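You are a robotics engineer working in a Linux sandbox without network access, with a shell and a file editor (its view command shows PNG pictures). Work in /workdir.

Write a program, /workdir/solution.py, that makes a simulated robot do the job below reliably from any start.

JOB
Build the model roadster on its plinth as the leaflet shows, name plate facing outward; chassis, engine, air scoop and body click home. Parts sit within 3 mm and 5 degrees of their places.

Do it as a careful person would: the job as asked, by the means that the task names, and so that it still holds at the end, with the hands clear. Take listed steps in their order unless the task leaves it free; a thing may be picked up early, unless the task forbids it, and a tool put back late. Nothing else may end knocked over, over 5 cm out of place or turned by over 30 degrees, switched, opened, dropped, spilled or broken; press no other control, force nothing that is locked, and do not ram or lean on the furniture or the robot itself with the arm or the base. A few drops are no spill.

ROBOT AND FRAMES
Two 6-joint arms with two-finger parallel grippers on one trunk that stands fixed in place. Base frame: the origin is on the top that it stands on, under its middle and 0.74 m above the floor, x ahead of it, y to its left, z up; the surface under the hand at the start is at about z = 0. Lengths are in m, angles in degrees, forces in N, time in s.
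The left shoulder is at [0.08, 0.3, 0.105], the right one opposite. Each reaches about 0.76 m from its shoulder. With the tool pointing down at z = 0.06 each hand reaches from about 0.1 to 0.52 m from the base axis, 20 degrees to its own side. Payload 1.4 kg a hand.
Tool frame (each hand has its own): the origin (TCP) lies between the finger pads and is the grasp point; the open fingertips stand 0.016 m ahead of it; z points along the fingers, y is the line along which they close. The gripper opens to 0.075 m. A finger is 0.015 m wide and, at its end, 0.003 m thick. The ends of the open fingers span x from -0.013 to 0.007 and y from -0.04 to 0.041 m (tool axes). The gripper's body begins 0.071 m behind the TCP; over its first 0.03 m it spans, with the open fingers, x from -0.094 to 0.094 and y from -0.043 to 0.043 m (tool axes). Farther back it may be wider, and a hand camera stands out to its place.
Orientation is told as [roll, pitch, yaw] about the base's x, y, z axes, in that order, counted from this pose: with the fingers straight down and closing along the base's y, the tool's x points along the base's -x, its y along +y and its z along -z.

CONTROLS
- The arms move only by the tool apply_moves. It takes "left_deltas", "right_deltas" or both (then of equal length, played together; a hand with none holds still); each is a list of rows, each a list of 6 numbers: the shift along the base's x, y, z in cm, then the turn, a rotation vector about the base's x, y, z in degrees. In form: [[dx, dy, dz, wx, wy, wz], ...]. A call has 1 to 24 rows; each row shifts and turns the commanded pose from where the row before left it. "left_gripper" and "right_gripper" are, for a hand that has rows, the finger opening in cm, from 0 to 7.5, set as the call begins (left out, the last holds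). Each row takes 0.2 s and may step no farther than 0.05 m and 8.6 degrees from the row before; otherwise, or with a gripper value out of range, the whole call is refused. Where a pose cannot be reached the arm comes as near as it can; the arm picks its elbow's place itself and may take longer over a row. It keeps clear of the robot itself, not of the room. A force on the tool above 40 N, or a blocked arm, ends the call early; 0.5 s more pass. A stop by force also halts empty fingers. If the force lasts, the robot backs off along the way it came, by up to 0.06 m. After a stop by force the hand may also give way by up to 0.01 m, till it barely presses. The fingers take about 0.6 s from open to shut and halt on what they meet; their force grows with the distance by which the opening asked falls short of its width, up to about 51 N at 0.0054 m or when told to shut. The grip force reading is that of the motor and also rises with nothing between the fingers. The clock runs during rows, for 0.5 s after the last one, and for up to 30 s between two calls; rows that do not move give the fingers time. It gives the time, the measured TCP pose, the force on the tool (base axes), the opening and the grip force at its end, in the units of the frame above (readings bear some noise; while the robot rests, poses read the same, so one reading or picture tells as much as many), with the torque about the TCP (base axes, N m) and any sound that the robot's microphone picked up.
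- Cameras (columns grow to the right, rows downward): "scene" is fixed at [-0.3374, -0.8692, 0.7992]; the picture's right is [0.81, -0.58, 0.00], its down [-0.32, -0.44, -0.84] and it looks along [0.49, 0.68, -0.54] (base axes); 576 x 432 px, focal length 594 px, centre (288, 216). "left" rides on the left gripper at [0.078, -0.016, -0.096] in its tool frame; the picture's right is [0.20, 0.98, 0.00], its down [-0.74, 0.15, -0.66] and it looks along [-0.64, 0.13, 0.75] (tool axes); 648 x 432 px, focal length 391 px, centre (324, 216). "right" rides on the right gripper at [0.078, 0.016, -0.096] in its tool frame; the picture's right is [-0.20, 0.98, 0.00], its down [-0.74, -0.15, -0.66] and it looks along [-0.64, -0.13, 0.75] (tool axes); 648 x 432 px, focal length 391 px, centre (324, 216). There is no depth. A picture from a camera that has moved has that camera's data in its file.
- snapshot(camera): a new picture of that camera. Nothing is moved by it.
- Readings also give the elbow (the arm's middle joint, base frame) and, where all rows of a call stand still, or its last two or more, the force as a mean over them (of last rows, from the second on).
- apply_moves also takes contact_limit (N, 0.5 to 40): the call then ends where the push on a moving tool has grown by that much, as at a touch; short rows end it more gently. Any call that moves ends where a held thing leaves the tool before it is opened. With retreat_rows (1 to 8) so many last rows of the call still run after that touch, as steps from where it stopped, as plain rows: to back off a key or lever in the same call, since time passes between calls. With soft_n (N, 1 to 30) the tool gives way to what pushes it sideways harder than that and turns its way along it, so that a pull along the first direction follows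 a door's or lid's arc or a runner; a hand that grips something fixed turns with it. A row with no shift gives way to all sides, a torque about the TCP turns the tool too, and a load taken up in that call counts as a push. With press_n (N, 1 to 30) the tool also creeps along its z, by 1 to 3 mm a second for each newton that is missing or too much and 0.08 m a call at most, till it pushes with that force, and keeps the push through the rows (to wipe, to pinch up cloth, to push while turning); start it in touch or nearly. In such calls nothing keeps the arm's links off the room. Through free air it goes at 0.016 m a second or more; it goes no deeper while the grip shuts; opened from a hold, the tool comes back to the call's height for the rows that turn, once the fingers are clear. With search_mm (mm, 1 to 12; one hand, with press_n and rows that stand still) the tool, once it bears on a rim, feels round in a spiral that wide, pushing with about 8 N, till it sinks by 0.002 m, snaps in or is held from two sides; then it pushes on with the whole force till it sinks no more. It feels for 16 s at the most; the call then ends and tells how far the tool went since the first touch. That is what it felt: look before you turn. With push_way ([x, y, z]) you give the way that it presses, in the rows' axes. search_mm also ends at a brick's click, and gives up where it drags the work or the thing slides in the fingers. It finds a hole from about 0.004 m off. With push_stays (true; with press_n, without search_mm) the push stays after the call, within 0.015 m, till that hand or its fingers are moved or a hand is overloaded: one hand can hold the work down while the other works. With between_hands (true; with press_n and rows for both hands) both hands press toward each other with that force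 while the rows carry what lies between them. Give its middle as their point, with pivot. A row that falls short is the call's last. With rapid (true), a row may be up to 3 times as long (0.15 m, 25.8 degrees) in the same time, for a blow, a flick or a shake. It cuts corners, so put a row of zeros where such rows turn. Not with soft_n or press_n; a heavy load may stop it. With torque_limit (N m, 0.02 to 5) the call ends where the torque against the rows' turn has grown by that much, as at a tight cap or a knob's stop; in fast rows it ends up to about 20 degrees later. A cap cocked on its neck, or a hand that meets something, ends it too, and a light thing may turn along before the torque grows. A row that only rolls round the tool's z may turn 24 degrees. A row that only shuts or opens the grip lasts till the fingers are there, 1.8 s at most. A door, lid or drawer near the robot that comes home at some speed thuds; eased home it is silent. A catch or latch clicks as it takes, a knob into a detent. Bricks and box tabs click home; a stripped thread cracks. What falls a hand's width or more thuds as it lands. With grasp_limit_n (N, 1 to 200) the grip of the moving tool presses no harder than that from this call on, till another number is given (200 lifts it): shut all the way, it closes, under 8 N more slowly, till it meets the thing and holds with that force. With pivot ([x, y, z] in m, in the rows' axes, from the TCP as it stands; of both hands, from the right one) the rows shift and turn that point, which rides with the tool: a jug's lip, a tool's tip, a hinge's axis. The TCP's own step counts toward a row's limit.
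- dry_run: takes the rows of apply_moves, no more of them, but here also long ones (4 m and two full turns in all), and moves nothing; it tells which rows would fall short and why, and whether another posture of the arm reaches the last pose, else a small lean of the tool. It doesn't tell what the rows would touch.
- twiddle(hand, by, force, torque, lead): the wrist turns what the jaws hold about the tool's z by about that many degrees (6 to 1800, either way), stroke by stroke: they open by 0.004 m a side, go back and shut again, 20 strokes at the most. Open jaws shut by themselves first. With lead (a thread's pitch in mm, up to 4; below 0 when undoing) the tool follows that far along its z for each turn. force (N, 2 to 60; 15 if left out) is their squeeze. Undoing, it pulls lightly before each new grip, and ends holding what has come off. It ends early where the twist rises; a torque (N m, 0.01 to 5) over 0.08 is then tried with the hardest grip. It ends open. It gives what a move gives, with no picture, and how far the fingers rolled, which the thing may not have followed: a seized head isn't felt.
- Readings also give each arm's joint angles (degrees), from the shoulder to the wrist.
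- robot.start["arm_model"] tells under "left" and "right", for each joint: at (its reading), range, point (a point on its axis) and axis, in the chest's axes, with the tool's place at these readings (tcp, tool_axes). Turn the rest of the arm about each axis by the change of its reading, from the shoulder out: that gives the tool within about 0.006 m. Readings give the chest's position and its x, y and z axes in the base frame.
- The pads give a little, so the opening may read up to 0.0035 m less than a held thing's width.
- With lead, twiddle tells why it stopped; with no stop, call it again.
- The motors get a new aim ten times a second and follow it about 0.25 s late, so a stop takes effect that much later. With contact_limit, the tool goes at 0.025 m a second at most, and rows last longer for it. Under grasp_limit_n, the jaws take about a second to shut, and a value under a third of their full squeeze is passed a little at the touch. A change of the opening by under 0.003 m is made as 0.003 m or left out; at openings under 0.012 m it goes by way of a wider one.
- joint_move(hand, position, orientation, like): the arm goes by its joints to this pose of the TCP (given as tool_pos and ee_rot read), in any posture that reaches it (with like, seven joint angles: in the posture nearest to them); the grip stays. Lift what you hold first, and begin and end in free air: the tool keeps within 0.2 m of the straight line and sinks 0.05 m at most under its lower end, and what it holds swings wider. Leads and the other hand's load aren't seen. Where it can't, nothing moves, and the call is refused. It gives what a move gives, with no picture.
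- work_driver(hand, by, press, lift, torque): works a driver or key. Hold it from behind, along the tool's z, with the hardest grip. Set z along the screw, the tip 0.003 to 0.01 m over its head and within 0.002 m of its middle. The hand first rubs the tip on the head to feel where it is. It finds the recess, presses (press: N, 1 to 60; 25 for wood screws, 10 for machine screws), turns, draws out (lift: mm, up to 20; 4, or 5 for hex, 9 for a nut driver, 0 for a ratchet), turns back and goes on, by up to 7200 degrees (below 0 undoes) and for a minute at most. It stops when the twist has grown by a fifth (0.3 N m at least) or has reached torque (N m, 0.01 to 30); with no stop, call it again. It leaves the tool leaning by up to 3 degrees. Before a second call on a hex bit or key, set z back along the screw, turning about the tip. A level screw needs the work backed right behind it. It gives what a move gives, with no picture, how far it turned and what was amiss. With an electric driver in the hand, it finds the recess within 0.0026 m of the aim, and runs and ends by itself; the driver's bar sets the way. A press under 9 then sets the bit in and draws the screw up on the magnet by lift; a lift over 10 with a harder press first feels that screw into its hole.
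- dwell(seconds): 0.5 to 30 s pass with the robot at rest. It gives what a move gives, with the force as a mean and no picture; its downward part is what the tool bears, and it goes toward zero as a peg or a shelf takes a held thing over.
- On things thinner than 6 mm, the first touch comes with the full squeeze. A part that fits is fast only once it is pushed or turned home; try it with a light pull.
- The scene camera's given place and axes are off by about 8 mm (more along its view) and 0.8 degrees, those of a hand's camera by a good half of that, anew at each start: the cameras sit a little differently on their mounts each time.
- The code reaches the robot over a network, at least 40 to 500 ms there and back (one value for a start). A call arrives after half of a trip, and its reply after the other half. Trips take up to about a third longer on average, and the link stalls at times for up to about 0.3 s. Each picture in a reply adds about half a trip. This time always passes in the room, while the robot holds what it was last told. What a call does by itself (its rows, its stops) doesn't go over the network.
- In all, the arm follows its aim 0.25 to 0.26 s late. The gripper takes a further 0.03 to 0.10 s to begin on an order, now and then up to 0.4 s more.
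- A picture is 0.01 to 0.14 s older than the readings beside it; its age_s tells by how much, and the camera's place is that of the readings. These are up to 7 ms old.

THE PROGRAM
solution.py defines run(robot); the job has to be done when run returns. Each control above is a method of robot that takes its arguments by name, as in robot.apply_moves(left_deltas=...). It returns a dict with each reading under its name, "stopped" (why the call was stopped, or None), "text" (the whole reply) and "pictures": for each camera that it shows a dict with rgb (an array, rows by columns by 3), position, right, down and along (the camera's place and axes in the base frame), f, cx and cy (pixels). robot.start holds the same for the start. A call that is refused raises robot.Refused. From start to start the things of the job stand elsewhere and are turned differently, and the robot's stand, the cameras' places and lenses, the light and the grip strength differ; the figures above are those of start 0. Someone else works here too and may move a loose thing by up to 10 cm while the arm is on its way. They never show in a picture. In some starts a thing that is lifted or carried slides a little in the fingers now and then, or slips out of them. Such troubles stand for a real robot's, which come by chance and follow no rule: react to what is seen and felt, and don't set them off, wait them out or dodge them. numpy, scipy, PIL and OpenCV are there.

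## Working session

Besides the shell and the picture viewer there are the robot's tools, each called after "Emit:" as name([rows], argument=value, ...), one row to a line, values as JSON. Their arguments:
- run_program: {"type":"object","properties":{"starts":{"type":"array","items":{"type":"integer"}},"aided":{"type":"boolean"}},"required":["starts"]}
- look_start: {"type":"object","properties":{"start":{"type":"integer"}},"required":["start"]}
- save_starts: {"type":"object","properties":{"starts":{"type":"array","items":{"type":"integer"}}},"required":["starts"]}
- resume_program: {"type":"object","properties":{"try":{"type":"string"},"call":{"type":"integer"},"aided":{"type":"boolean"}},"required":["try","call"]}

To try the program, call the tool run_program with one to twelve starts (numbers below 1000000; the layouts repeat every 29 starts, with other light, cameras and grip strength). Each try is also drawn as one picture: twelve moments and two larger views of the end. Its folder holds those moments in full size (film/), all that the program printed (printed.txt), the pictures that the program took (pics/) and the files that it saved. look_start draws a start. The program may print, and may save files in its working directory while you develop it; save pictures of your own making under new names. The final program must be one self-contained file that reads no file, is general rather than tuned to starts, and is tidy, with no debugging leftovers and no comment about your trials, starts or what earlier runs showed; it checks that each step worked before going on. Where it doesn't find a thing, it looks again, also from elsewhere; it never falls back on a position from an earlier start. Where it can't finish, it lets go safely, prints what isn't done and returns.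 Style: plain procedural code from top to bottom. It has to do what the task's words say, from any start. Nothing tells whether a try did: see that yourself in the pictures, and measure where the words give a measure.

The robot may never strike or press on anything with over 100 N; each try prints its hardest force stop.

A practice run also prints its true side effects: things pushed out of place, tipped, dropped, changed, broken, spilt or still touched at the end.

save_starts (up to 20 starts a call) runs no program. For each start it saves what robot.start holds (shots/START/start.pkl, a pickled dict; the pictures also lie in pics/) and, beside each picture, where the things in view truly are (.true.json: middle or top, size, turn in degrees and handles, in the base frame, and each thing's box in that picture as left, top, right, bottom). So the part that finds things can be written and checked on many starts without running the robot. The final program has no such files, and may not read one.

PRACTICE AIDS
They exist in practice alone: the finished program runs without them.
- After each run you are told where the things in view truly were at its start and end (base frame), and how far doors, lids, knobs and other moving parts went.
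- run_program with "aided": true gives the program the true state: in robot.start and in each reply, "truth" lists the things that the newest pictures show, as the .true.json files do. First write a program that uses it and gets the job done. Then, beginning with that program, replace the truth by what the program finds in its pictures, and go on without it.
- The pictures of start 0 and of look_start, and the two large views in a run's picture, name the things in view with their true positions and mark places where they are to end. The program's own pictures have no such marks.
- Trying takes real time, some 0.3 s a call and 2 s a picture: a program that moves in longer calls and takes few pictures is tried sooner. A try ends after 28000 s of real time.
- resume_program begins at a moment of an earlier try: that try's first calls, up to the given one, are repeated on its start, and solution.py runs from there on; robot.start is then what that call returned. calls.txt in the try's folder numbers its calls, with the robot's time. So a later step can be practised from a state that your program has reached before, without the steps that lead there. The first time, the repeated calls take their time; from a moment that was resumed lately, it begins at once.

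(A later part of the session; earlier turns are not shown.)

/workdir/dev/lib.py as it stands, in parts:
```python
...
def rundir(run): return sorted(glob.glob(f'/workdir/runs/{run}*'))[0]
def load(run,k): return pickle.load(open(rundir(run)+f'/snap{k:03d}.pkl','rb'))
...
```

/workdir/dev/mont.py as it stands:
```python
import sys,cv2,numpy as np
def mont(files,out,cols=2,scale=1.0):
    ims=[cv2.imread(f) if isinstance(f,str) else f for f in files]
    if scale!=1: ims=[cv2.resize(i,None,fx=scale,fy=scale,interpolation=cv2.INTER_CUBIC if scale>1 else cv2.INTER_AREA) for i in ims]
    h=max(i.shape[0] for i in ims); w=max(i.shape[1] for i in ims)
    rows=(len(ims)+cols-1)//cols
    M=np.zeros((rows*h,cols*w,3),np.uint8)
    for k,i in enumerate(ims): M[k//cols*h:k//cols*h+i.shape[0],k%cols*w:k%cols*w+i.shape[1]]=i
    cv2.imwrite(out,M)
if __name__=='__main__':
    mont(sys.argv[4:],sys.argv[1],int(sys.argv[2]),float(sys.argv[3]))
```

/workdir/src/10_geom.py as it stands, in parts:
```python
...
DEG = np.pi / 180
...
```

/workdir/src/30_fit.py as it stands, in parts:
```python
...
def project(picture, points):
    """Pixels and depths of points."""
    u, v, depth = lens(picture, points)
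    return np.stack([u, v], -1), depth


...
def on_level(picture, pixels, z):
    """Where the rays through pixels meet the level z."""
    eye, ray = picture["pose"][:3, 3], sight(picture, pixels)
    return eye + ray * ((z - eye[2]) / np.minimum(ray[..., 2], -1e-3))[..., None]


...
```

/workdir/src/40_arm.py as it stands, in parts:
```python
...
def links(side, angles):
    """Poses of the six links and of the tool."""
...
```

```bash
cd /workdir/dev; cat > b1.py <<'EOF'
from lib import *
for r in('019_start6','019_start0'):
    D,free=pickle.load(open(rundir(r)+'/play.pkl','rb'));mask=cv2.erode(free.astype(np.uint8),np.ones((31,31),np.uint8))
    def cam(d,q): return dict(pose=links(1,q)[6]@d['mount'],f=d['f'],centre=d['centre'])
    for j in range(6):
        S=[d for d in D if d['j']==j];g0=cv2.imdecode(S[0]['g'],0);pts=cv2.goodFeaturesToTrack(g0,300,.02,6,mask=mask)
        X=on_level(cam(S[0],S[0]['angles']),pts[:,0].astype(float),.012);ok0=np.linalg.norm(X[:,:2]-[.35,.2],axis=1)<.3
        a,b=[],[]
        for d in S:
            p1,st,_=cv2.calcOpticalFlowPyrLK(g0,cv2.imdecode(d['g'],0),pts,None,winSize=(15,15));ok=(st[:,0]>0)&ok0
            pred=project(cam(d,d['angles']),X)[0];G=project(cam(d,d['angles']+np.eye(6)[j]*DEG*.1),X)[0]-pred
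            e=((p1[:,0]-pred)*G).sum(1)/(G*G).sum(1)*.1;big=(G*G).sum(1)>np.median((G*G).sum(1))*.5
            a.append((d['angles'][j]-S[0]['angles'][j])/DEG);b.append(np.median(e[ok&big]))
        print(r[-1],'J',j+1,'read',' '.join(f'{100*x:4.0f}' for x in a));print('    true-read',' '.join(f'{100*x:4.0f}' for x in b))
    print('cmd J1',[round((d['aim'][0]-d['angles'][0])/DEG*100) for d in D[:15]])
EOF
python b1.py
```

```text
6 J 1 read    0  -27  -36  -44  -62  -66  -94 -104  -85  -79  -62  -47  -25  -25   -7
    true-read    0   27   33   32   29   29   28   26    8    2    7    1    2    2    3
6 J 2 read    0    7    5   10  -34  -31  -33  -56  -53  -53  -54  -28  -28   34   34
    true-read   -0    9    6    2    9    1    2   -1   -2   -0    1   -2    0    1    3
6 J 3 read    0  -14  -19  -65  -64  -72  -89  -93  -70  -52  -46  -34  -18    9   24
    true-read    0    1   -1   -3   -3   -0    3    1    0   -2   -4   -8   -5    8   -2
6 J 4 read    0  -20  -46  -89  -84 -119 -120 -150 -139 -127 -126  -54  -69   12   12
    true-read    0    6   17    9    7   13   12    4    8    6    6  -10    2   -0   -3
6 J 5 read    0  -30  -50  -73  -88 -129 -143 -155 -150  -98  -97  -96  -51  -51   -9
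    true-read   -0   18    6   18   11    6   18   19    3  -20  -17  -19   -8  -16  -11
6 J 6 read    0  -33  -63  -93  -93 -117 -154 -176 -145 -138 -115  -74  -39  -38   -1
    true-read    0   17   13    3   11   24    9   24    4   21   11   20  -21    3   15
cmd J1 [18, -5, -11, -19, -15, -26, -13, -18, 13, 21, 20, 20, 12, 27, 25]
0 J 1 read    0  -27  -38  -55  -71  -91 -108 -117  -97  -81  -77  -54  -53  -29  -28
    true-read    0   28   27   25   27   21   23   19   -3   -3   -6    2    2   -4   -5
0 J 2 read    0   -0   -5   -6   -5  -36  -36  -36  -35  -36  -36  -39  -21  -21  -21
    true-read    0   -7   -0   -1   -2   -3   -2   -4   -2   -3   -4   -5   -6   -6   -5
0 J 3 read    0  -27  -31  -35  -68  -68  -70  -73  -61  -45  -35  -35    6   15   16
    true-read   -0   -1   -0   -3   -2   -0    0    1   -1    3    2    2    2    3    3
0 J 4 read    0  -13  -17  -23  -91 -118 -138 -166 -127 -128  -89  -92  -24  -24   19
    true-read    0    4    6    3    2    6    5    7    1    2   -1    2   -0   -0   -1
0 J 5 read    0  -45  -45  -96  -96 -130 -167 -168 -129 -129 -106  -83  -61  -40  -18
    true-read   -0    4   19    5    6   16    8   16   -4   -4    1   -5   -9  -11    4
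0 J 6 read    0  -49  -50  -88 -111 -111 -159 -187 -148 -148 -125  -88  -68  -53  -32
    true-read   -0    3    1   -4   18   16   -5    4  -18   -0  -16    2   -9  -26  -40
cmd J1 [-10, -33, -37, -35, -34, -29, -27, -32, -3, -4, 7, -1, 13, 4, 19]
```

```bash
cd /workdir && ls && wc -l src/*.py && cat mk.sh && cat src/10_geom.py src/20_parts.py
```

```text
dev
lg.sh
mk.sh
pics
runs
shots
sm.py
solution.py
src
start0
  229 src/10_geom.py
  176 src/20_parts.py
  139 src/30_fit.py
  133 src/40_arm.py
  105 src/45_move.py
   98 src/50_see.py
  109 src/55_colour.py
  275 src/60_find.py
  244 src/70_plan.py
  150 src/80_look.py
  232 src/90_work.py
 1890 total
#!/bin/bash
cd /workdir; cat src/*.py dev/tail.py "$@" > solution.py; python -m py_compile solution.py && rm -rf __pycache__
import cv2
import numpy as np
from scipy.linalg import block_diag
from scipy.sparse.csgraph import dijkstra
from scipy.spatial import ConvexHull
from scipy.spatial.distance import cdist
from scipy.spatial.transform import Rotation

MM = 0.001
DEG = np.pi / 180
UP = np.array([0.0, 0.0, 1.0])

# Paints against the table's grey, in logarithms: a run of (red/green, green/blue), its spread, a range of lightness.
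PAINTS = {"table": ([(0, 0)], 0.015, (-0.9, 0.4)),
          "wood": ([(0.2, 0.28), (0.26, 0.44)], 0.025, (-0.6, 0.35)),
          "slate": ([(-0.01, -0.07), (-0.012, -0.095)], 0.015, (-1.4, -0.05)),
          "paper": ([(0.048, 0.032)], 0.015, (0, 0.6)),
          "red": ([(0.35, 0.02), (0.75, 0.13), (0.95, 0.27)], 0.05, (-1.8, -0.35)),
          "orange": ([(0.4, 0.15), (0.68, 0.45), (0.85, 0.95)], 0.06, (-1.2, 0.1)),
          "brown": ([(0.33, 0.2), (0.47, 0.42), (0.56, 0.7)], 0.045, (-1.7, -0.35)),
          "gold": ([(0.3, 0.7), (0.42, 1.1), (0.45, 1.5)], 0.06, (-0.8, 0.5)),
          "teal": ([(-0.15, 0), (-0.6, -0.03), (-1.5, -0.08)], 0.06, (-1.4, 0)),
          "black": ([(0.02, 0), (0.15, 0.12)], 0.05, (-2.7, -1.15)),
          "cream": ([(0.06, 0.09), (0.08, 0.14), (0.16, 0.24)], 0.025, (-0.7, 0.8)),
          "chrome": ([(0.02, 0.015), (0.12, 0.13)], 0.03, (-0.9, 0.9)),
          "grille": ([(0.02, 0), (0.2, 0.3)], 0.07, (-2.2, -0.2)),
          "dark": ([(0, 0), (0.6, 0.3)], 0.3, (-2.8, -1.4)),
          "any": ([(0, 0)], 9, (-3, 1))}


# ---------------------------------------------------------------- poses

def unit(v):
    v = np.asarray(v, float)
    return v / np.maximum(np.linalg.norm(v, axis=-1, keepdims=True), 1e-12)


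def turn(vector):
    """Rotation matrix of a rotation vector."""
    return cv2.Rodrigues(np.asarray(vector, float))[0]


def turn_of(R):
    """Rotation vector of a rotation matrix."""
    return cv2.Rodrigues(np.ascontiguousarray(R))[0].ravel()


def spin(axis, angles):
    """Rotation matrices about a coordinate axis."""
    i, j = (axis + 1) % 3, (axis + 2) % 3
    R = np.zeros(np.shape(angles) + (3, 3))
    R[..., axis, axis] = 1
    R[..., i, i] = R[..., j, j] = np.cos(angles)
    R[..., j, i] = np.sin(angles)
    R[..., i, j] = -R[..., j, i]
    return R


def pose(R=np.eye(3), p=(0, 0, 0)):
    T = np.zeros(np.broadcast_shapes(np.shape(R)[:-2], np.shape(p)[:-1]) + (4, 4))
    T[..., :3, :3], T[..., :3, 3], T[..., 3, 3] = R, p, 1
    return T


def inv(T):
    return np.linalg.inv(T)


def carry(T, points):
    return np.asarray(points) @ T[:3, :3].T + T[:3, 3]


def carry_each(poses, points):
    """Points carried by each of many poses."""
    moved = np.asarray(points) @ poses[..., :3, :3].swapaxes(-1, -2)
    return moved + (poses[..., :3, 3] if np.ndim(points) == 1 else poses[..., None, :3, 3])


def shifted(T, by):
    return pose(T[..., :3, :3], T[..., :3, 3] + by)


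def nudged(T, step):
    """T shifted by step[:3] and turned about its own origin by step[3:], both in the outer frame's axes."""
    return pose(turn(step[3:]) @ T[:3, :3], T[:3, 3] + step[:3])


def between(A, B):
    """The step that nudges A into B."""
    return np.r_[B[:3, 3] - A[:3, 3], turn_of(B[:3, :3] @ A[:3, :3].T)]


def apart(A, B):
    """Distance and angle between two poses."""
    step = between(A, B)
    return np.linalg.norm(step[:3]), np.linalg.norm(step[3:])


def heading(T):
    return np.arctan2(T[1, 0], T[0, 0])


# ---------------------------------------------------------------- shapes (sizes in mm)

def block(x, y, z, chamfer=0.0):
    """Corners of a box, its top edges chamfered."""
    c = chamfer
    corners = [(a, b, h) for a in x for b in y for h in (z[0], z[1] - c)]
    if c:
        corners += [(a, b, z[1]) for a in (x[0] + c, x[1] - c) for b in (y[0] + c, y[1] - c)]
    return np.array(corners, float)


def rounded(corners, radius):
    """A convex shape grown by a radius all round."""
    ways = unit([(a, b, c) for a in (-1, 0, 1) for b in (-1, 0, 1) for c in (-1, 0, 1) if a or b or c])
    return (np.asarray(corners, float)[:, None] + radius * ways).reshape(-1, 3)


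def cushion(x, y, z, radius):
    """A box with all its edges rounded."""
    return rounded(block(*[(a + radius, b - radius) for a, b in (x, y, z)]), radius)


def lathe(profile, axis, at=(0, 0, 0), sides=16):
    """A turned shape; the profile lists (place along the axis, radius)."""
    a = (np.arange(sides) + 0.5) * 2 * np.pi / sides
    grow = 2 / (1 + np.cos(np.pi / sides))
    rings = [np.c_[np.full(sides, h), grow * r * np.cos(a), grow * r * np.sin(a)] for h, r in profile]
    return np.roll(np.vstack(rings), axis, axis=1) + at


def both(half):
    return (-half, half)


def around(middle, half):
    return (middle - half, middle + half)


def facets(points):
    """Planes of a convex hull, and its edges as (corner, corner, plane, plane)."""
    hull = ConvexHull(points)
    scaled = hull.equations * [1, 1, 1, 50]
    same = (np.abs(scaled[:, None] - scaled).max(2) < 1e-4).argmax(1)
    kept, index = np.unique(same, return_inverse=True)
    edges = [(*np.delete(hull.simplices[i], k), index[i], index[j])
             for i, others in enumerate(hull.neighbors) for k, j in enumerate(others) if index[i] < index[j]]
    return hull.equations[kept], np.array(edges), hull


def depth_in(model, points):
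    """How far each point lies outside each piece (negative inside)."""
    return np.maximum.reduceat(points @ model["planes"][:, :3].T + model["planes"][:, 3], model["first"], axis=1)


def build(pieces, spacing=1.0):
    """Model of convex pieces, each (corners, paint, kind); kind is sharp, smooth, hole or mark.

    It holds the pieces' planes, points along their edges and painted spots on their faces.
    """
    rng = np.random.default_rng(0)
    planes, first, lines, spots = [], [], [], []
    for k, (corners, paint, kind) in enumerate(pieces):
        corners = corners * MM
        eq, edges, hull = facets(corners)
        first.append(sum(map(len, planes)))
        planes.append(eq)
        for a, b, f, g in edges:
            way = corners[b] - corners[a]
            share = np.linalg.norm(way) / (spacing * MM)
            count = max(1, round(share))
            crease = kind != "smooth" and eq[f, :3] @ eq[g, :3] < 0.8
            for t in (np.arange(count) + 0.5) / count:
                lines.append([*(corners[a] + t * way), *unit(way), *eq[f, :3], *eq[g, :3], crease, share / count, k])
        corner = corners[hull.simplices]
        area = np.linalg.norm(np.cross(corner[:, 1] - corner[:, 0], corner[:, 2] - corner[:, 0]), axis=1) / 2
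        count = int(area.sum() / (1.6 * spacing * MM) ** 2) + 1
        face = np.searchsorted(np.cumsum(area) / area.sum(), (np.arange(count) + 0.5) / count)
        where = np.einsum("ij,ijk->ik", rng.dirichlet([1, 1, 1], count), corner[face])
        spots.append(np.c_[where, hull.equations[face, :3] * (-1 if kind == "hole" else 1), np.full(count, k)])
    lines, spots = np.array(lines), np.vstack(spots)
    hole = np.array([kind == "hole" for _, _, kind in pieces])
    model = {"planes": np.vstack(planes).astype(np.float32), "first": np.array(first), "hole": hole,
             "paints": np.array([list(PAINTS).index(paint) for _, paint, _ in pieces]),
             "solids": [corners * MM for corners, _, kind in pieces if kind != "hole"]}

    def exposed(points, piece, slack):
        depth = depth_in(model, points)
        depth[np.arange(len(points)), piece] = 1
        solid, void = depth[:, ~hole].min(1), depth[:, hole].min(1, initial=1)
        return np.where(hole[piece], solid < 0.3 * MM, solid > slack) & (void > slack)

    piece = lines[:, 14].astype(int)
    seamless = np.array([kind == "smooth" for _, _, kind in pieces])[piece]
    lines = lines[exposed(lines[:, :3], piece, np.where(seamless, 0.05 * MM, -0.05 * MM))]
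    spots = rng.permutation(spots[exposed(spots[:, :3], spots[:, 6].astype(int), 0.02 * MM)])
    corners = np.vstack(model["solids"])
    middle = (corners.min(0) + corners.max(0)) / 2
    model.update(edge=lines[:, :3], way=lines[:, 3:6], left=lines[:, 6:9], right=lines[:, 9:12],
                 crease=lines[:, 12] > 0, length=lines[:, 13] * spacing * MM, piece=lines[:, 14].astype(int),
                 spot=spots[:, :3], normal=spots[:, 3:6], paint=model["paints"][spots[:, 6].astype(int)],
                 corners=corners[ConvexHull(corners).vertices], middle=middle, half=np.ptp(corners, axis=0) / 2,
                 radius=np.linalg.norm(corners - middle, axis=1).max())
    return model


def hidden_by(model, T, points, eye):
    """Which points the model at pose T hides from the eye."""
    back = inv(T)
    points, eye = carry(back, points), carry(back, eye)
    way = unit(eye - points)
    near = np.linalg.norm(np.cross(model["middle"] - points, way), axis=1) < model["radius"]
    hidden = np.zeros(len(points), bool)
    if not near.any():
        return hidden
    planes, first, hole = model["planes"], model["first"], model["hole"]
    grown = np.repeat(np.where(hole, 0.15 * MM, -0.12 * MM), np.diff(np.r_[first, len(planes)]))
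    height = points[near].astype(np.float32) @ planes[:, :3].T + (planes[:, 3] - grown).astype(np.float32)
    slope = way[near].astype(np.float32) @ planes[:, :3].T
    slope[np.abs(slope) < 1e-7] = 1e-7
    t = -height / slope
    enter = np.maximum(np.maximum.reduceat(np.where(slope < 0, t, -1), first, axis=1), 0)
    leave = np.minimum.reduceat(np.where(slope > 0, t, 9), first, axis=1)
    blocked = (leave > enter)[:, ~hole]
    for k in np.flatnonzero(hole):
        blocked &= ~((enter[:, [k]] <= enter[:, ~hole]) & (leave[:, [k]] >= leave[:, ~hole]))
    hidden[near] = blocked.any(1)
    return hidden


# ---------------------------------------------------------------- the kit (x forward, z up, origin under the socket)

LEAN = 27 * DEG


def plinth_shape():
    pieces = [(block(both(114.3), (-74.3, 59.3), (0, 14)), "slate", "sharp"),
              (block(both(30), both(18.7), (14, 38), 2), "slate", "sharp"),
              (block(both(31.9), around(-66, 5.85), (14, 22)), "slate", "sharp"),
              (block(both(27.3), around(-66, 2.2), (14, 22)), "any", "hole")]
    return pieces + [(block(around(x, 1.65), around(y, 8.2), (14, 16.3)), "slate", "sharp")
                     for x in (-70.9, -45.3, 54.3, 77.9) for y in both(38.5)]


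def axle_shape(radius, width):
    pieces = [(lathe([(-32, 3), (32, 3)], 1, sides=12), "chrome", "smooth")]
    for s in (-1, 1):
        tyre = [(32, radius - 1.5), (33.5, radius), (30.5 + width, radius), (32 + width, radius - 1.5)]
        hub = [(31.9, 0.625 * radius), (32.1 + width, 0.625 * radius)]
        pieces += [(lathe([(s * y, r) for y, r in tyre], 1, sides=24), "black", "smooth"),
                   (lathe([(s * y, r) for y, r in hub], 1, sides=20), "any", "sharp")]
    return pieces


def chassis_shape():
    boxes = [block(both(87.8), both(24.9), (9.6, 13.9)), block((-49.7, -6.3), both(23.75), (13.9, 19), 1.5),
             block(around(46, 9), both(5), (13.9, 21), 1.2), block(around(77.1, 2.05), both(8.9), (13.9, 21.8), 1.2)]
    for s in (-1, 1):
        boxes += [block(x, around(22 * s, 2.9), (0, 9.6)) for x in ((-87.8, -66.6), (-57.4, 57.4), (66.6, 87.8))]
        boxes += [block(around(-30, 5), around(11.5 * s, 3.5), (19, 25), 1.2)]
    return [(box, "red", "sharp") for box in boxes]


def engine_shape():
    pieces = [(block(both(15.85), both(12), (0, 16.8)), "orange", "sharp"),
              (block(both(6), both(3), (16.8, 22), 0.9), "orange", "sharp"),
              (lathe([(15.85, 5.1), (19.1, 5.1)], 0, (0, 0, 8.65), 12), "chrome", "sharp")]
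    for s in (-1, 1):
        cover = block(both(13.7), both(2.7), both(1.75)) @ spin(0, -34 * s * DEG).T + (0, 13.6 * s, 14.25)
        pieces += [(cover, "chrome", "sharp"), (lathe([(-15.5, 1.4), (8.5, 1.4)], 0, (0, 16.4 * s, 3.7), 8), "any", "smooth")]
    return pieces


def radiator_shape():
    lamps = [lathe([(-0.7, 2.2), (4, 4.6), (5.6, 4.6)], 0, (0, y, 13.9), 12) for y in both(19.4)]
    return [(cushion(both(5.35), both(15), (0, 30), 2.7), "teal", "smooth"),
            (block((4.85, 6), both(11.25), (2.7, 27.3)), "grille", "sharp")] + [(lamp, "any", "smooth") for lamp in lamps]


def scoop_shape():
    dots = [lathe([(10.4, 2.45), (11.25, 2.45)], 0, (0, y, 10.5), 12) for y in both(3.1)]
    return [(cushion(both(10.9), both(6.9), (0, 15), 1.8), "chrome", "smooth"),
            (block(both(10.39), both(6.39), (0.51, 14.49)), "chrome", "sharp")] + [(dot, "red", "sharp") for dot in dots]


def seat_shape():
    return [(cushion((-10.3, 10.2), both(10), (0, 9.9), 2.4), "brown", "smooth"),
            (cushion((-16.7, -9.7), both(9.8), (0, 32), 2.4), "brown", "smooth")]


def body_shape():
    sections = ((-61.2, 23.2, 13.3), (-58.2, 26, 19.4), (-51.4, 28.8, 26), (24.3, 28.8, 26), (36.5, 27.2, 26), (50.3, 21, 26))
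    shoulder = [(5 * np.cos(a) - 5, 5 * np.sin(a) - 5) for a in np.radians([0, 30, 60, 90])]
    shell = [(x, s * (y + dy), h) for x, y, z in sections for s in (-1, 1)
             for dy, h in [(0, 0)] + [(dy, z + dz) for dy, dz in shoulder]]
    return [(np.array(shell, float), "teal", "smooth"), (block(both(22.1), both(24.1), (0, 26)), "any", "hole"),
            (block(around(29.6, 2.2), both(15.3), (17, 26)), "any", "hole"),
            (lathe([(26, 2.9), (33.2, 2.9), (34.2, 1.9)], 2, (-39.3, 0, 0), 12), "any", "sharp")]


def spare_shape():
    return [(lathe([(0, 13.5), (1.2, 15), (6.8, 15), (8, 13.5)], 2, sides=24), "black", "smooth"),
            (lathe([(-0.1, 9.4), (8.1, 9.4)], 2, sides=20), "cream", "sharp"),
            (lathe([(-0.15, 3.1), (8.15, 3.1)], 2, sides=12), "any", "hole")]


def windscreen_shape():
    return [(block(both(1.9), both(24), (10, 28)), "chrome", "sharp"), (block(both(1.9), both(22.4), (11.6, 26.4)), "any", "hole"),
            (block(both(1.9), both(15), (0, 10)), "any", "sharp")]


def plate_shape():
    return [(block(both(27), both(2), (0.6, 26)), "gold", "sharp")]


def chassis_board_shape():
    rails = [block(around(x, half), around(5 + s * gap, 1.5), (6, 8.5))
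             for x, half, gap in ((-64, 41, 12), (60, 47, 13)) for s in (-1, 1)]
    return [(box, "wood", "sharp") for box in [block(both(120), both(110), (0, 6))] + rails]


def coach_board_shape():
    rails = [block(around(x, half), around(78.3 + s * 4.6, 1.9), (6, 13)) for x, half in ((-55.3, 17), (50, 20)) for s in (-1, 1)]
    stand = lathe([(6, 4), (10.3, 4)], 2, (65, 5, 0), 8)
    return [(box, "wood", "sharp") for box in [block(both(110), both(110), (0, 6))] + rails] + [(stand, "wood", "smooth")]


def leaflet_shape():
    sheet = block((0, 1), both(210), (0, 297)) @ spin(1, LEAN).T
    return [(np.vstack([sheet, block((192, 193), both(210), (0, 1))]), "paper", "sharp")]


# Sections of a finger from its tip back: z, x of the near and the far edge, and the thickness at each.
FINGER = ((16, 5.3, -3.8, 2.8, 2.9), (14, 6.3, -6, 3.4, 2.1), (6, 7, -14.6, 4.5, 2.7), (-6, 6.8, -25, 6.7, 4.7),
          (-14, 7.2, -32, 8.5, 6.8), (-24, 7.1, -42, 13, 10.2), (-34, 7.1, -53.7, 17.1, 13.7),
          (-44, 7.3, -72.7, 21.2, 16.6), (-52, 6.5, -93, 25.1, 18.9), (-70, 6.5, -93, 25.1, 18.9))


def finger_shape(s):
    rings = [np.array([(near, 0.035 * (16 - z), z), (far, 0.035 * (16 - z), z), (near, a, z), (far, b, z)]) * (1, s, 1)
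             for z, near, far, a, b in FINGER]
    return [(np.vstack(pair), "black", "smooth") for pair in zip(rings, rings[1:])]


def resting_ways(model):
    """Turns that lay the model on each of the faces it can rest on, the upright one first."""
    planes = facets(model["corners"])[0]
    reach = model["corners"] - model["weight"]
    ways = [np.eye(3)]
    for normal in planes[:, :3]:
        R = Rotation.align_vectors([-UP], [normal])[0].as_matrix()
        tipped = spin(2, np.arange(12) * 30 * DEG) @ (np.sin(11 * DEG), 0, -np.cos(11 * DEG)) @ R
        steady = (reach @ tipped.T).max(0).min() > (reach @ normal).max()
        if steady and all((model["alike"][:, :3, :3] @ normal @ -way[2]).max() < 0.95 for way in ways):
            ways.append(R)
    return np.array(ways)


def kit_item(shape, spacing=1.0, half_turns=(), round_axis=None):
    """Model of a thing. It looks the same after half a turn about the given axes, and after any about its round axis."""
    model = build(shape, spacing)
    turns = np.array([np.eye(3)] + [spin(axis, np.pi) for axis in half_turns])
    if round_axis is not None:
        turns = (turns[:, None] @ spin(round_axis, np.arange(24) * 15 * DEG)).reshape(-1, 3, 3)
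    model["alike"] = pose(turns, model["middle"] - turns @ model["middle"])
    model["round"], model["weight"] = round_axis, model["spot"].mean(0)
    model["feet"] = np.vstack([model["corners"][:: 1 + len(model["corners"]) // 100], model["spot"][:120]])
    model["rests"] = resting_ways(model)
    return model


KIT = {"plinth": kit_item(plinth_shape(), 2), "leaflet": kit_item(leaflet_shape(), 5),
       "chassis board": kit_item(chassis_board_shape(), 3), "coach board": kit_item(coach_board_shape(), 3),
       "chassis": kit_item(chassis_shape(), 1.3), "body": kit_item(body_shape(), 1.2),
       "rear axle": kit_item(axle_shape(19, 14), 1, [2], 1), "front axle": kit_item(axle_shape(16, 8), 1, [2], 1),
       "engine": kit_item(engine_shape(), 0.8), "radiator": kit_item(radiator_shape(), 0.8),
       "name plate": kit_item(plate_shape()), "spare wheel": kit_item(spare_shape(), 0.8, [0], 2),
       "seat": kit_item(seat_shape(), 0.8), "windscreen": kit_item(windscreen_shape(), 1, [2]),
       "air scoop": kit_item(scoop_shape(), 0.6)}
FLOORS = ("chassis board", "coach board", "plinth")
RACKS = {"windscreen": pose(spin(2, -90 * DEG), np.array([-55.5, 78.3, 6]) * MM),
         "name plate": pose(p=np.array([49.7, 78.3, 6]) * MM), "spare wheel": pose(p=np.array([65, 5, 10.5]) * MM)}

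# Where the fingers take each part: the point between them, the axis along which they close, the width there,
# how far their tips reach beyond that point, and a cost.
GRIPS = {"rear axle": [((0, 0, 0), 0, 6, 6, 0)], "front axle": [((0, 0, 0), 0, 6, 6, 0)],
         "chassis": [((0, 0, 8), 1, 49.8, 5, 0), ((0, 0, 10), 1, 49.8, 3.5, 1), ((22, 0, 8), 1, 49.8, 5, 1.5), ((-22, 0, 9), 1, 49.8, 5, 1.5)],
         "engine": [((0, 0, 11), 1, 35.6, 7, 0), ((1.6, 0, 10), 0, 35, 5, 0.5)],
         "radiator": [((0.3, 0, 21), 0, 11.4, 6, 0), ((0, 0, 24.5), 1, 30, 3.5, 0.7), ((0, 0, 15), 2, 30, 3, 2)],
         "air scoop": [((0, 0, 8.5), 1, 13.8, 4.5, 0), ((0.2, 0, 8.5), 0, 22.2, 4, 0.5), ((0, 0, 7.5), 2, 15, 4, 1)],
         "seat": [((-13.2, 0, 22), 0, 7, 6, 0), ((-13.2, 0, 24), 1, 19.6, 5, 1), ((-13.2, 0, 27), 1, 19.6, 2, 1.5),
                  ((0, 0, 6), 1, 20, 3.5, 0.7), ((3, 0, 5), 2, 9.9, 4, 1)],
         "body": [((-4, 0, 14), 1, 57.6, 6, 0), ((8, 0, 15), 1, 57.6, 5, 0.7)],
         "spare wheel": [((0, 0, 5.5), 1, 30, 3, 0), ((0, 0, 6), 1, 30, 1.5, 1.5)],
         "windscreen": [((0, 0, 21), 0, 3.8, 6, 0), ((0, 0, 21), 1, 48, 4, 1.5), ((0, 0, 26), 1, 48, 0, 3)],
         "name plate": [((0, 0, 18), 1, 4, 6, 0), ((0, 0, 18), 0, 54, 4, 1.5), ((0, 0, 23), 0, 54, 0, 3)]}

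# The leaflet's steps: the part, what it goes on, its place on the plinth, the depth of its socket, and whether it clicks.
STEPS = (("rear axle", "plinth", (-58, 0, 33), 3, False), ("front axle", "plinth", (66, 0, 30), 3, False),
         ("chassis", "plinth", (4, 0, 28.4), 10, True), ("engine", "chassis", (50, 0, 42.3), 7, True),
         ("radiator", "chassis", (81.1, 0, 42.3), 8, False), ("air scoop", "engine", (50, 0, 59.1), 5, True),
         ("seat", "chassis", (-26, 11.5, 47.4), 6, False), ("seat", "chassis", (-26, -11.5, 47.4), 6, False),
         ("body", "chassis", (-24, 0, 42.3), 5, True), ("spare wheel", "body", (-63.3, 0, 68.3), 8, False),
         ("windscreen", "body", (5.6, 0, 58.3), 10, False), ("name plate", "plinth", (0, -66, 13.4), 9, False))
```

```bash
cd /workdir && cat src/30_fit.py src/40_arm.py src/45_move.py
```

```text
# ---------------------------------------------------------------- fitting shapes to pictures

def lens(picture, points):
    """Columns, rows and depths of points."""
    points = np.asarray(points)
    R, eye = picture["pose"][:3, :3], picture["pose"][:3, 3]
    x, y, z = R.T.astype(points.dtype) @ points.reshape(-1, 3).T - (eye @ R).astype(points.dtype)[:, None]
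    scale = float(picture["f"]) / np.maximum(z, 0.001)
    u, v = x * scale + float(picture["centre"][0]), y * scale + float(picture["centre"][1])
    return [a.reshape(points.shape[:-1]) for a in (u, v, z)]


def project(picture, points):
    """Pixels and depths of points."""
    u, v, depth = lens(picture, points)
    return np.stack([u, v], -1), depth


def sight(picture, pixels):
    """Directions of the rays through pixels."""
    flat = (np.asarray(pixels, float) - picture["centre"]) / picture["f"]
    return unit(np.concatenate([flat, np.ones_like(flat[..., :1])], -1) @ picture["pose"][:3, :3].T)


def on_level(picture, pixels, z):
    """Where the rays through pixels meet the level z."""
    eye, ray = picture["pose"][:3, 3], sight(picture, pixels)
    return eye + ray * ((z - eye[2]) / np.minimum(ray[..., 2], -1e-3))[..., None]


def pixel_of(picture, points):
    """Flat indices of the pixels of points, held within the picture."""
    u, v, _ = lens(picture, points)
    rows, columns = picture["free"].shape
    return (v + 0.5).clip(0, rows - 1).astype(np.int32) * columns + (u + 0.5).clip(0, columns - 1).astype(np.int32)


def in_view(picture, points):
    """Which points fall inside the picture and beside the gripper."""
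    return picture["free"].take(pixel_of(picture, points))


def unhidden(picture, points, things):
    seen = in_view(picture, points)
    for model, T in things:
        index = np.flatnonzero(seen)
        seen[index] = ~hidden_by(model, T, points[index], picture["pose"][:3, 3])
    return seen


def outline(picture, model, T, things, most=900):
    """Indices of the model's edge points that show in the picture."""
    to_eye = unit(carry(inv(T), picture["pose"][:3, 3]) - model["edge"])
    left, right = (to_eye * model["left"]).sum(1), (to_eye * model["right"]).sum(1)
    hollow = model["hole"][model["piece"]]
    shows = (left * right < 0) | model["crease"] & (hollow | (np.minimum(left, right) > 0.05))
    index = np.flatnonzero(shows & (np.abs((to_eye * model["way"]).sum(1)) < 0.97))
    index = index[in_view(picture, carry(T, model["edge"][index]))]
    index = index[np.linspace(0, len(index) - 1, min(most, len(index))).astype(int)]
    return index[unhidden(picture, carry(T, model["edge"][index]), things)]


def edge_profile(picture, points, ways, reach):
    """Edge strength across each edge point, with the offsets in pixels and the directions across."""
    pixels, _ = project(picture, points)
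    along = unit(project(picture, points + ways * MM)[0] - pixels)
    across = np.c_[-along[:, 1], along[:, 0]]
    offsets = np.arange(-reach - 1, reach + 1.1, 0.5, dtype=np.float32)
    grid = [np.float32(pixels[:, [k]]) + offsets * np.float32(across[:, [k]]) for k in (0, 1)]
    tone = sum(cv2.remap(picture["tone"], grid[0] + np.float32(s * along[:, [0]]), grid[1] + np.float32(s * along[:, [1]]),
                         cv2.INTER_LINEAR, borderMode=cv2.BORDER_REPLICATE).astype(np.float32) for s in (-0.8, 0.8))
    change = (tone[:, 2:] - tone[:, :-2]) / 512
    return np.sqrt(np.square(change) @ np.ones(3, np.float32)), offsets[1:-1], across, pixels


def match_edges(picture, points, ways, spread):
    """For each edge point the offset to the picture's edge nearby, and the weight of that match."""
    strength, offsets, across, pixels = edge_profile(picture, points, ways, int(2.5 * spread + 2))
    before, middle, after = strength[:, :-2], strength[:, 1:-1], strength[:, 2:]
    peak = (middle >= before) & (middle > after)
    place = offsets[1:-1] + 0.25 * (before - after) / np.minimum(before + after - 2 * middle, -1e-6)
    clear = np.maximum(middle - picture["grain"], 0)
    likely = peak * clear / (clear + 4) * np.exp(-0.5 * (np.where(peak, place, 0) / spread) ** 2)
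    likely = likely ** 2
    total = likely.sum(1)
    offset = (likely * np.where(peak, place, 0)).sum(1) / np.maximum(total, 1e-9)
    return offset, np.sqrt(likely.max(1)), across, pixels


def pixel_gain(picture, points, across):
    """Pixels moved across an edge for each metre that its point moves."""
    R = picture["pose"][:3, :3]
    local = (points - picture["pose"][:3, 3]) @ R
    gain = np.c_[across, -(across * local[:, :2]).sum(1) / local[:, 2]] * picture["f"] / local[:, [2]]
    return gain @ R.T


def belief(shift, angle):
    """Weights that hold a pose to within so many mm and degrees along and about the axes."""
    return np.diag(1 / np.r_[np.broadcast_to(shift, 3) * MM, np.broadcast_to(angle, 3) * DEG] ** 2)


def fit(group, T, pictures, others=(), weights=belief(20, 20), expected=None, spreads=(6, 3, 1.5, 1), most=900):
    """Lay a rigid group of (model, pose within the group) on the edges in the pictures.

    Returns the pose, the share of its edges that were found, and how firmly they hold it.
    """
    expected = T if expected is None else expected
    found, firmness = 0.0, np.zeros((6, 6))
    for spread in spreads:
        things = [(model, T @ L) for model, L in group] + list(others)
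        views = []
        for picture in pictures:
            picked = [(model, L, outline(picture, model, T @ L, things, most)) for model, L in group]
            points = np.vstack([carry(L, model["edge"][i]) for model, L, i in picked])
            ways = np.vstack([model["way"][i] @ L[:3, :3].T for model, L, i in picked])
            if len(points) > 5:
                views.append((picture, points, ways))
        if not views:
            return T, 0.0, firmness
        for _ in range(4):
            firmness, pull, matched = np.zeros((6, 6)), np.zeros(6), []
            for picture, local, ways in views:
                points = carry(T, local)
                offset, weight, across, _ = match_edges(picture, points, ways @ T[:3, :3].T, spread)
                gain = pixel_gain(picture, points, across)
                J = np.c_[gain, np.cross(points - T[:3, 3], gain)]
                matched.append(weight)
                weight = weight / (4 + spread ** 2)
                firmness += J.T @ (J * weight[:, None])
                pull += J.T @ (weight * offset)
            step = np.linalg.solve(firmness + weights, 1.3 * pull + weights @ between(T, expected))
            T = nudged(T, step)
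            found = np.concatenate(matched).mean()
            if np.abs(step[:3]).max() < 0.02 * MM * spread and np.abs(step[3:]).max() < 0.05 * DEG * spread:
                break
    return T, found, firmness


# ---------------------------------------------------------------- the arms' geometry

SIDES = {"left": 1, "right": -1}
DOWNWARD = np.diag([-1.0, 1.0, -1.0])
LINKS = ((2, (0.02, 0, 0)), (1, (0, 0, 0.264)), (1, (0.245, 0, 0.06)), (1, (0, 0, -0.074)), (0, (0, 0, 0)),
         (2, (-0.044, 0, -0.1663)))
MASSES = np.array([0, 1.4, 1.0, 0.45, 0.4, 0.8])
LOWEST = np.radians([-148, -88, -66, -178, -88, -118])
HIGHEST = np.radians([148, 118, 85, -2, 88, 118])
STIFFNESS = np.array([80, 80, 80, 10, 10, 10.0])


def shoulder(side):
    return np.array([0.06, 0.3 * side, 0.105])


def links(side, angles):
    """Poses of the six links and of the tool."""
    T = np.zeros(angles.shape[:-1] + (7, 4, 4))
    T[..., 3, 3] = 1
    R, p = np.eye(3), shoulder(side)
    for k, (axis, length) in enumerate(LINKS):
        R = R @ spin(axis, angles[..., k])
        T[..., k, :3, :3], T[..., k, :3, 3] = R, p
        p = p + R @ length
    T[..., 6, :3, :3], T[..., 6, :3, 3] = R @ DOWNWARD, p
    return T


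def joint_axes(frames):
    return np.stack([frames[..., k, :3, axis] for k, (axis, _) in enumerate(LINKS)], -2)


def gravity_torques(frames):
    origins = frames[..., :3, 3]
    middles = (origins[..., :-1, :] + origins[..., 1:, :]) / 2
    mass = np.cumsum(MASSES[::-1])[::-1]
    moment = np.flip(np.cumsum(np.flip(middles * MASSES[:, None], -2), -2), -2) - origins[..., :-1, :] * mass[:, None]
    return (np.cross(moment, -9.81 * UP) * joint_axes(frames)).sum(-1)


def solve(side, T):
    """Joint angles for tool poses; nan where the arm is too short."""
    R = T[..., :3, :3]
    wrist = T[..., :3, 3] - R @ DOWNWARD @ LINKS[5][1] - shoulder(side)
    swing = np.arctan2(wrist[..., 1], wrist[..., 0])
    M = spin(2, -swing) @ R @ DOWNWARD
    pitch = np.arctan2(M[..., 0, 2], M[..., 2, 2])
    out = np.hypot(wrist[..., 0], wrist[..., 1]) - 0.02 + 0.074 * np.sin(pitch)
    high = wrist[..., 2] + 0.074 * np.cos(pitch)
    upper, fore = 0.264, np.hypot(0.245, 0.06)
    cosine = (out ** 2 + high ** 2 - upper ** 2 - fore ** 2) / (2 * upper * fore)
    bend = np.arccos(np.where(np.abs(cosine) < 1, cosine, np.nan))
    lean = np.arctan2(out, high) - np.arctan2(fore * np.sin(bend), upper + fore * np.cos(bend))
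    elbow = bend - np.arctan2(0.245, 0.06)
    return np.stack([swing, lean, elbow, pitch - lean - elbow, np.arcsin(np.clip(-M[..., 1, 2], -1, 1)),
                     np.arctan2(M[..., 1, 0], M[..., 1, 1])], -1)


def leeway(angles):
    """Degrees left to the nearest joint limit."""
    return np.nan_to_num(np.minimum(angles - LOWEST, HIGHEST - angles).min(-1) / DEG, nan=-99)


def offsets(arm, angles):
    """By how much the joints truly stand off their readings."""
    return arm["errors"][6:12] + arm["errors"][12:18] * gravity_torques(links(arm["side"], angles))


def mountings(arm):
    """The corrections at the foot of the arm and at its tool."""
    foot = pose(p=shoulder(arm["side"]))
    return nudged(foot, arm["errors"][:6]) @ inv(foot), nudged(np.eye(4), arm["errors"][18:])


def true_links(arm, angles):
    foot, tip = mountings(arm)
    frames = foot @ links(arm["side"], angles + offsets(arm, angles))
    frames[..., 6, :, :] = frames[..., 6, :, :] @ tip
    return frames


def tool_at(arm, angles):
    """Where the tool truly is at these joint readings."""
    return true_links(arm, angles)[..., 6, :, :]


def angles_for(arm, T):
    """The joint readings that truly bring the tool to these poses."""
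    foot, tip = mountings(arm)
    angles = solve(arm["side"], inv(foot) @ T @ inv(tip))
    return angles - offsets(arm, angles - arm["errors"][6:12])


def arm_balls(arm, angles):
    """Middles and radii of balls that fill the arm from the gripper's body back."""
    balls = [(6, (x, y, -0.08), 0.012) for x in (-0.084, -0.04, 0.0) for y in both(0.034)]
    balls += [(6, (0.081, -0.016 * arm["side"], -0.102), 0.02), (6, (0.04, -0.01 * arm["side"], -0.112), 0.018),
              (6, (-0.044, 0, -0.105), 0.034), (6, (-0.044, 0, -0.14), 0.034), (4, (0, 0, 0), 0.04),
              (3, (0.05, 0, -0.074), 0.04), (3, (0.04, 0, -0.02), 0.035), (3, (0, 0, 0), 0.045)]
    balls += [(2, (x, 0, 0.06), 0.04) for x in (0.06, 0.12, 0.18)] + [(1, (0, 0, z), 0.045) for z in (0.264, 0.2, 0.13, 0.065, 0)]
    link, place, radius = map(np.array, zip(*balls))
    frames = true_links(arm, angles)[..., link, :, :]
    return np.einsum("...kij,kj->...ki", frames[..., :3, :3], place) + frames[..., :3, 3], radius


def finger_skin():
    """Points all over one finger, closest together at its tip."""
    z, near, far, a, b = np.array(FINGER[::-1], float).T
    points = []
    for level in (16, 13, 10, 6.5, 3, -1, -5, -10, -15, -21, -28, -36, -44, -52, -61, -70):
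        x0, x1, t0, t1 = (np.interp(level, z, v) for v in (near, far, a, b))
        for t in np.linspace(0, 1, int((x0 - x1) / (4 + (16 - level) / 8)) + 2):
            points += [(x0 + t * (x1 - x0), y, level) for y in (0.035 * (16 - level), t0 + t * (t1 - t0))]
    return np.array(points) * MM


SKIN = finger_skin()


def finger_points(opening):
    """Points all over the two fingers, in the tool frame."""
    points = SKIN + (0, opening / 2, 0)
    return np.vstack([points, points * (1, -1, 1)])


def jacobian(arm, angles, point):
    """How each joint moves and turns what the tool holds at this point."""
    frames = true_links(arm, angles)
    axes = joint_axes(frames)
    return np.c_[np.cross(axes, point - frames[:6, :3, 3]), axes].T


# ---------------------------------------------------------------- moving

LAG = 0.17 * DEG
USUAL_ERRORS = np.r_[0, 0, 0, np.radians([0, -0.9, 0]), np.zeros(6), np.radians([0, 0.03, 0.03, 0.27, 0.27, 0]), -0.9 * MM, 0, -1.5 * MM, 0, 0, 0]


def read_pose(reply, hand):
    R = Rotation.from_euler("xyz", reply[hand + "_ee_rot"], degrees=True).as_matrix()
    return pose(R @ DOWNWARD, reply[hand + "_tool_pos"])


def camera_pose(shot):
    return pose(Rotation.from_matrix(np.c_[shot["right"], shot["down"], shot["along"]]).as_matrix(), shot["position"])


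def new_arm(robot, hand):
    tool = read_pose(robot.start, hand)
    angles = solve(SIDES[hand], tool)
    mount = inv(tool) @ camera_pose(robot.start["pictures"][hand])
    return {"robot": robot, "hand": hand, "side": SIDES[hand], "angles": angles, "aim": angles, "bias": np.zeros(6),
            "errors": USUAL_ERRORS, "read_mount": mount, "mount": mount, "opening": robot.start[hand + "_opening"],
            "load": None, "barred": [], "snaps": 0}


def mirrored(arm, degrees):
    """Joint angles given for the left arm, for either arm."""
    return np.radians(degrees) * np.array([arm["side"], 1, 1, 1, arm["side"], arm["side"]])


def tool_now(arm):
    return tool_at(arm, arm["angles"])


def rows_along(arm, path):
    """Rows that take the commanded pose through these joint angles."""
    stops, pace = [arm["aim"]], 0.7 if arm["load"] else 1
    for goal in path:
        fine = links(arm["side"], np.linspace(stops[-1], goal, 9))[:, 6]
        count = 8 * max(max(d / 0.04, a / (7.5 * DEG)) for d, a in map(apart, fine, fine[1:])) / pace
        stops += list(np.linspace(stops[-1], goal, int(count) + 2)[1:])
    poses = links(arm["side"], np.array(stops))[:, 6]
    return [(between(A, B) / np.repeat([0.01, DEG], 3)).tolist() for A, B in zip(poses, poses[1:])]


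def drive(arm, path, opening=None, **options):
    """Command the arm through joint angles. Tells whether it ran to their end."""
    hand, rows = arm["hand"], rows_along(arm, path)
    if opening is not None:
        options[hand + "_gripper"] = float(np.clip(opening * 100, 0, 7.5))
    for first in range(0, len(rows), 24):
        reply = arm["robot"].apply_moves(**{hand + "_deltas": rows[first:first + 24]}, **options)
        arm.update(opening=reply[hand + "_opening"], angles=solve(arm["side"], read_pose(reply, hand)))
        arm["snaps"] += "snap" in reply["text"] or "click" in reply["text"]
        if reply["stopped"] or "short" in reply["text"]:
            arm["aim"] = arm["angles"]
            arm["bias"] = np.zeros(6)
            return False
    arm["aim"] = path[-1]
    return True


def set_fingers(arm, opening):
    return drive(arm, [arm["aim"]] * 5, opening)


def glide(arm, goal, step=0.004):
    """Move the tool straight to a pose, allowing for the lag of the joints."""
    begin = tool_now(arm)
    move = between(begin, goal)
    count = int(max(np.linalg.norm(move[:3]), 0.15 * np.linalg.norm(move[3:])) / step) + 1
    path = angles_for(arm, np.array([nudged(begin, move * k / count) for k in range(1, count + 1)]))
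    if leeway(path).min() < 0:
        return False
    way = np.tanh((path[-1] - arm["angles"]) / (0.12 * DEG))
    lag = (arm["aim"] - arm["angles"] - arm["bias"]).clip(-0.6 * DEG, 0.6 * DEG)
    lag = np.where(lag * np.sign(way) > LAG, lag, way * LAG + (1 - np.abs(way)) * lag)
    return drive(arm, list(path + lag + arm["bias"]))


def settle(arm, goal, within=0.5 * MM, tries=5):
    """Bring the tool to a pose in free air, as nearly as friction lets it."""
    for _ in range(tries):
        miss = between(tool_now(arm), goal)
        if np.linalg.norm(miss[:3] * (1, 1, 0.6)) < within and np.linalg.norm(miss[3:]) < 1 * DEG:
            break
        if not glide(arm, goal):
            return False
    return True


def push(arm, stances, force, point):
    """Wind the joints up from each of these tool poses in turn, so that the tool presses down at a point with this force."""
    angles = angles_for(arm, np.array(stances))
    aims = angles + arm["bias"] - force * jacobian(arm, angles[0], point)[2] / STIFFNESS
    if not np.isfinite(aims).all():
        return False
    aims = aims.clip(LOWEST + DEG, HIGHEST - DEG)
    return drive(arm, [(arm["aim"] + aims[0]) / 2, *aims, aims[-1]])


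def holding(arm):
    """Whether the fingers stand as far apart as the part that they took."""
    return abs(arm["opening"] - arm["width"] + 0.0015) < 0.0035 and arm["opening"] > 0.001
```

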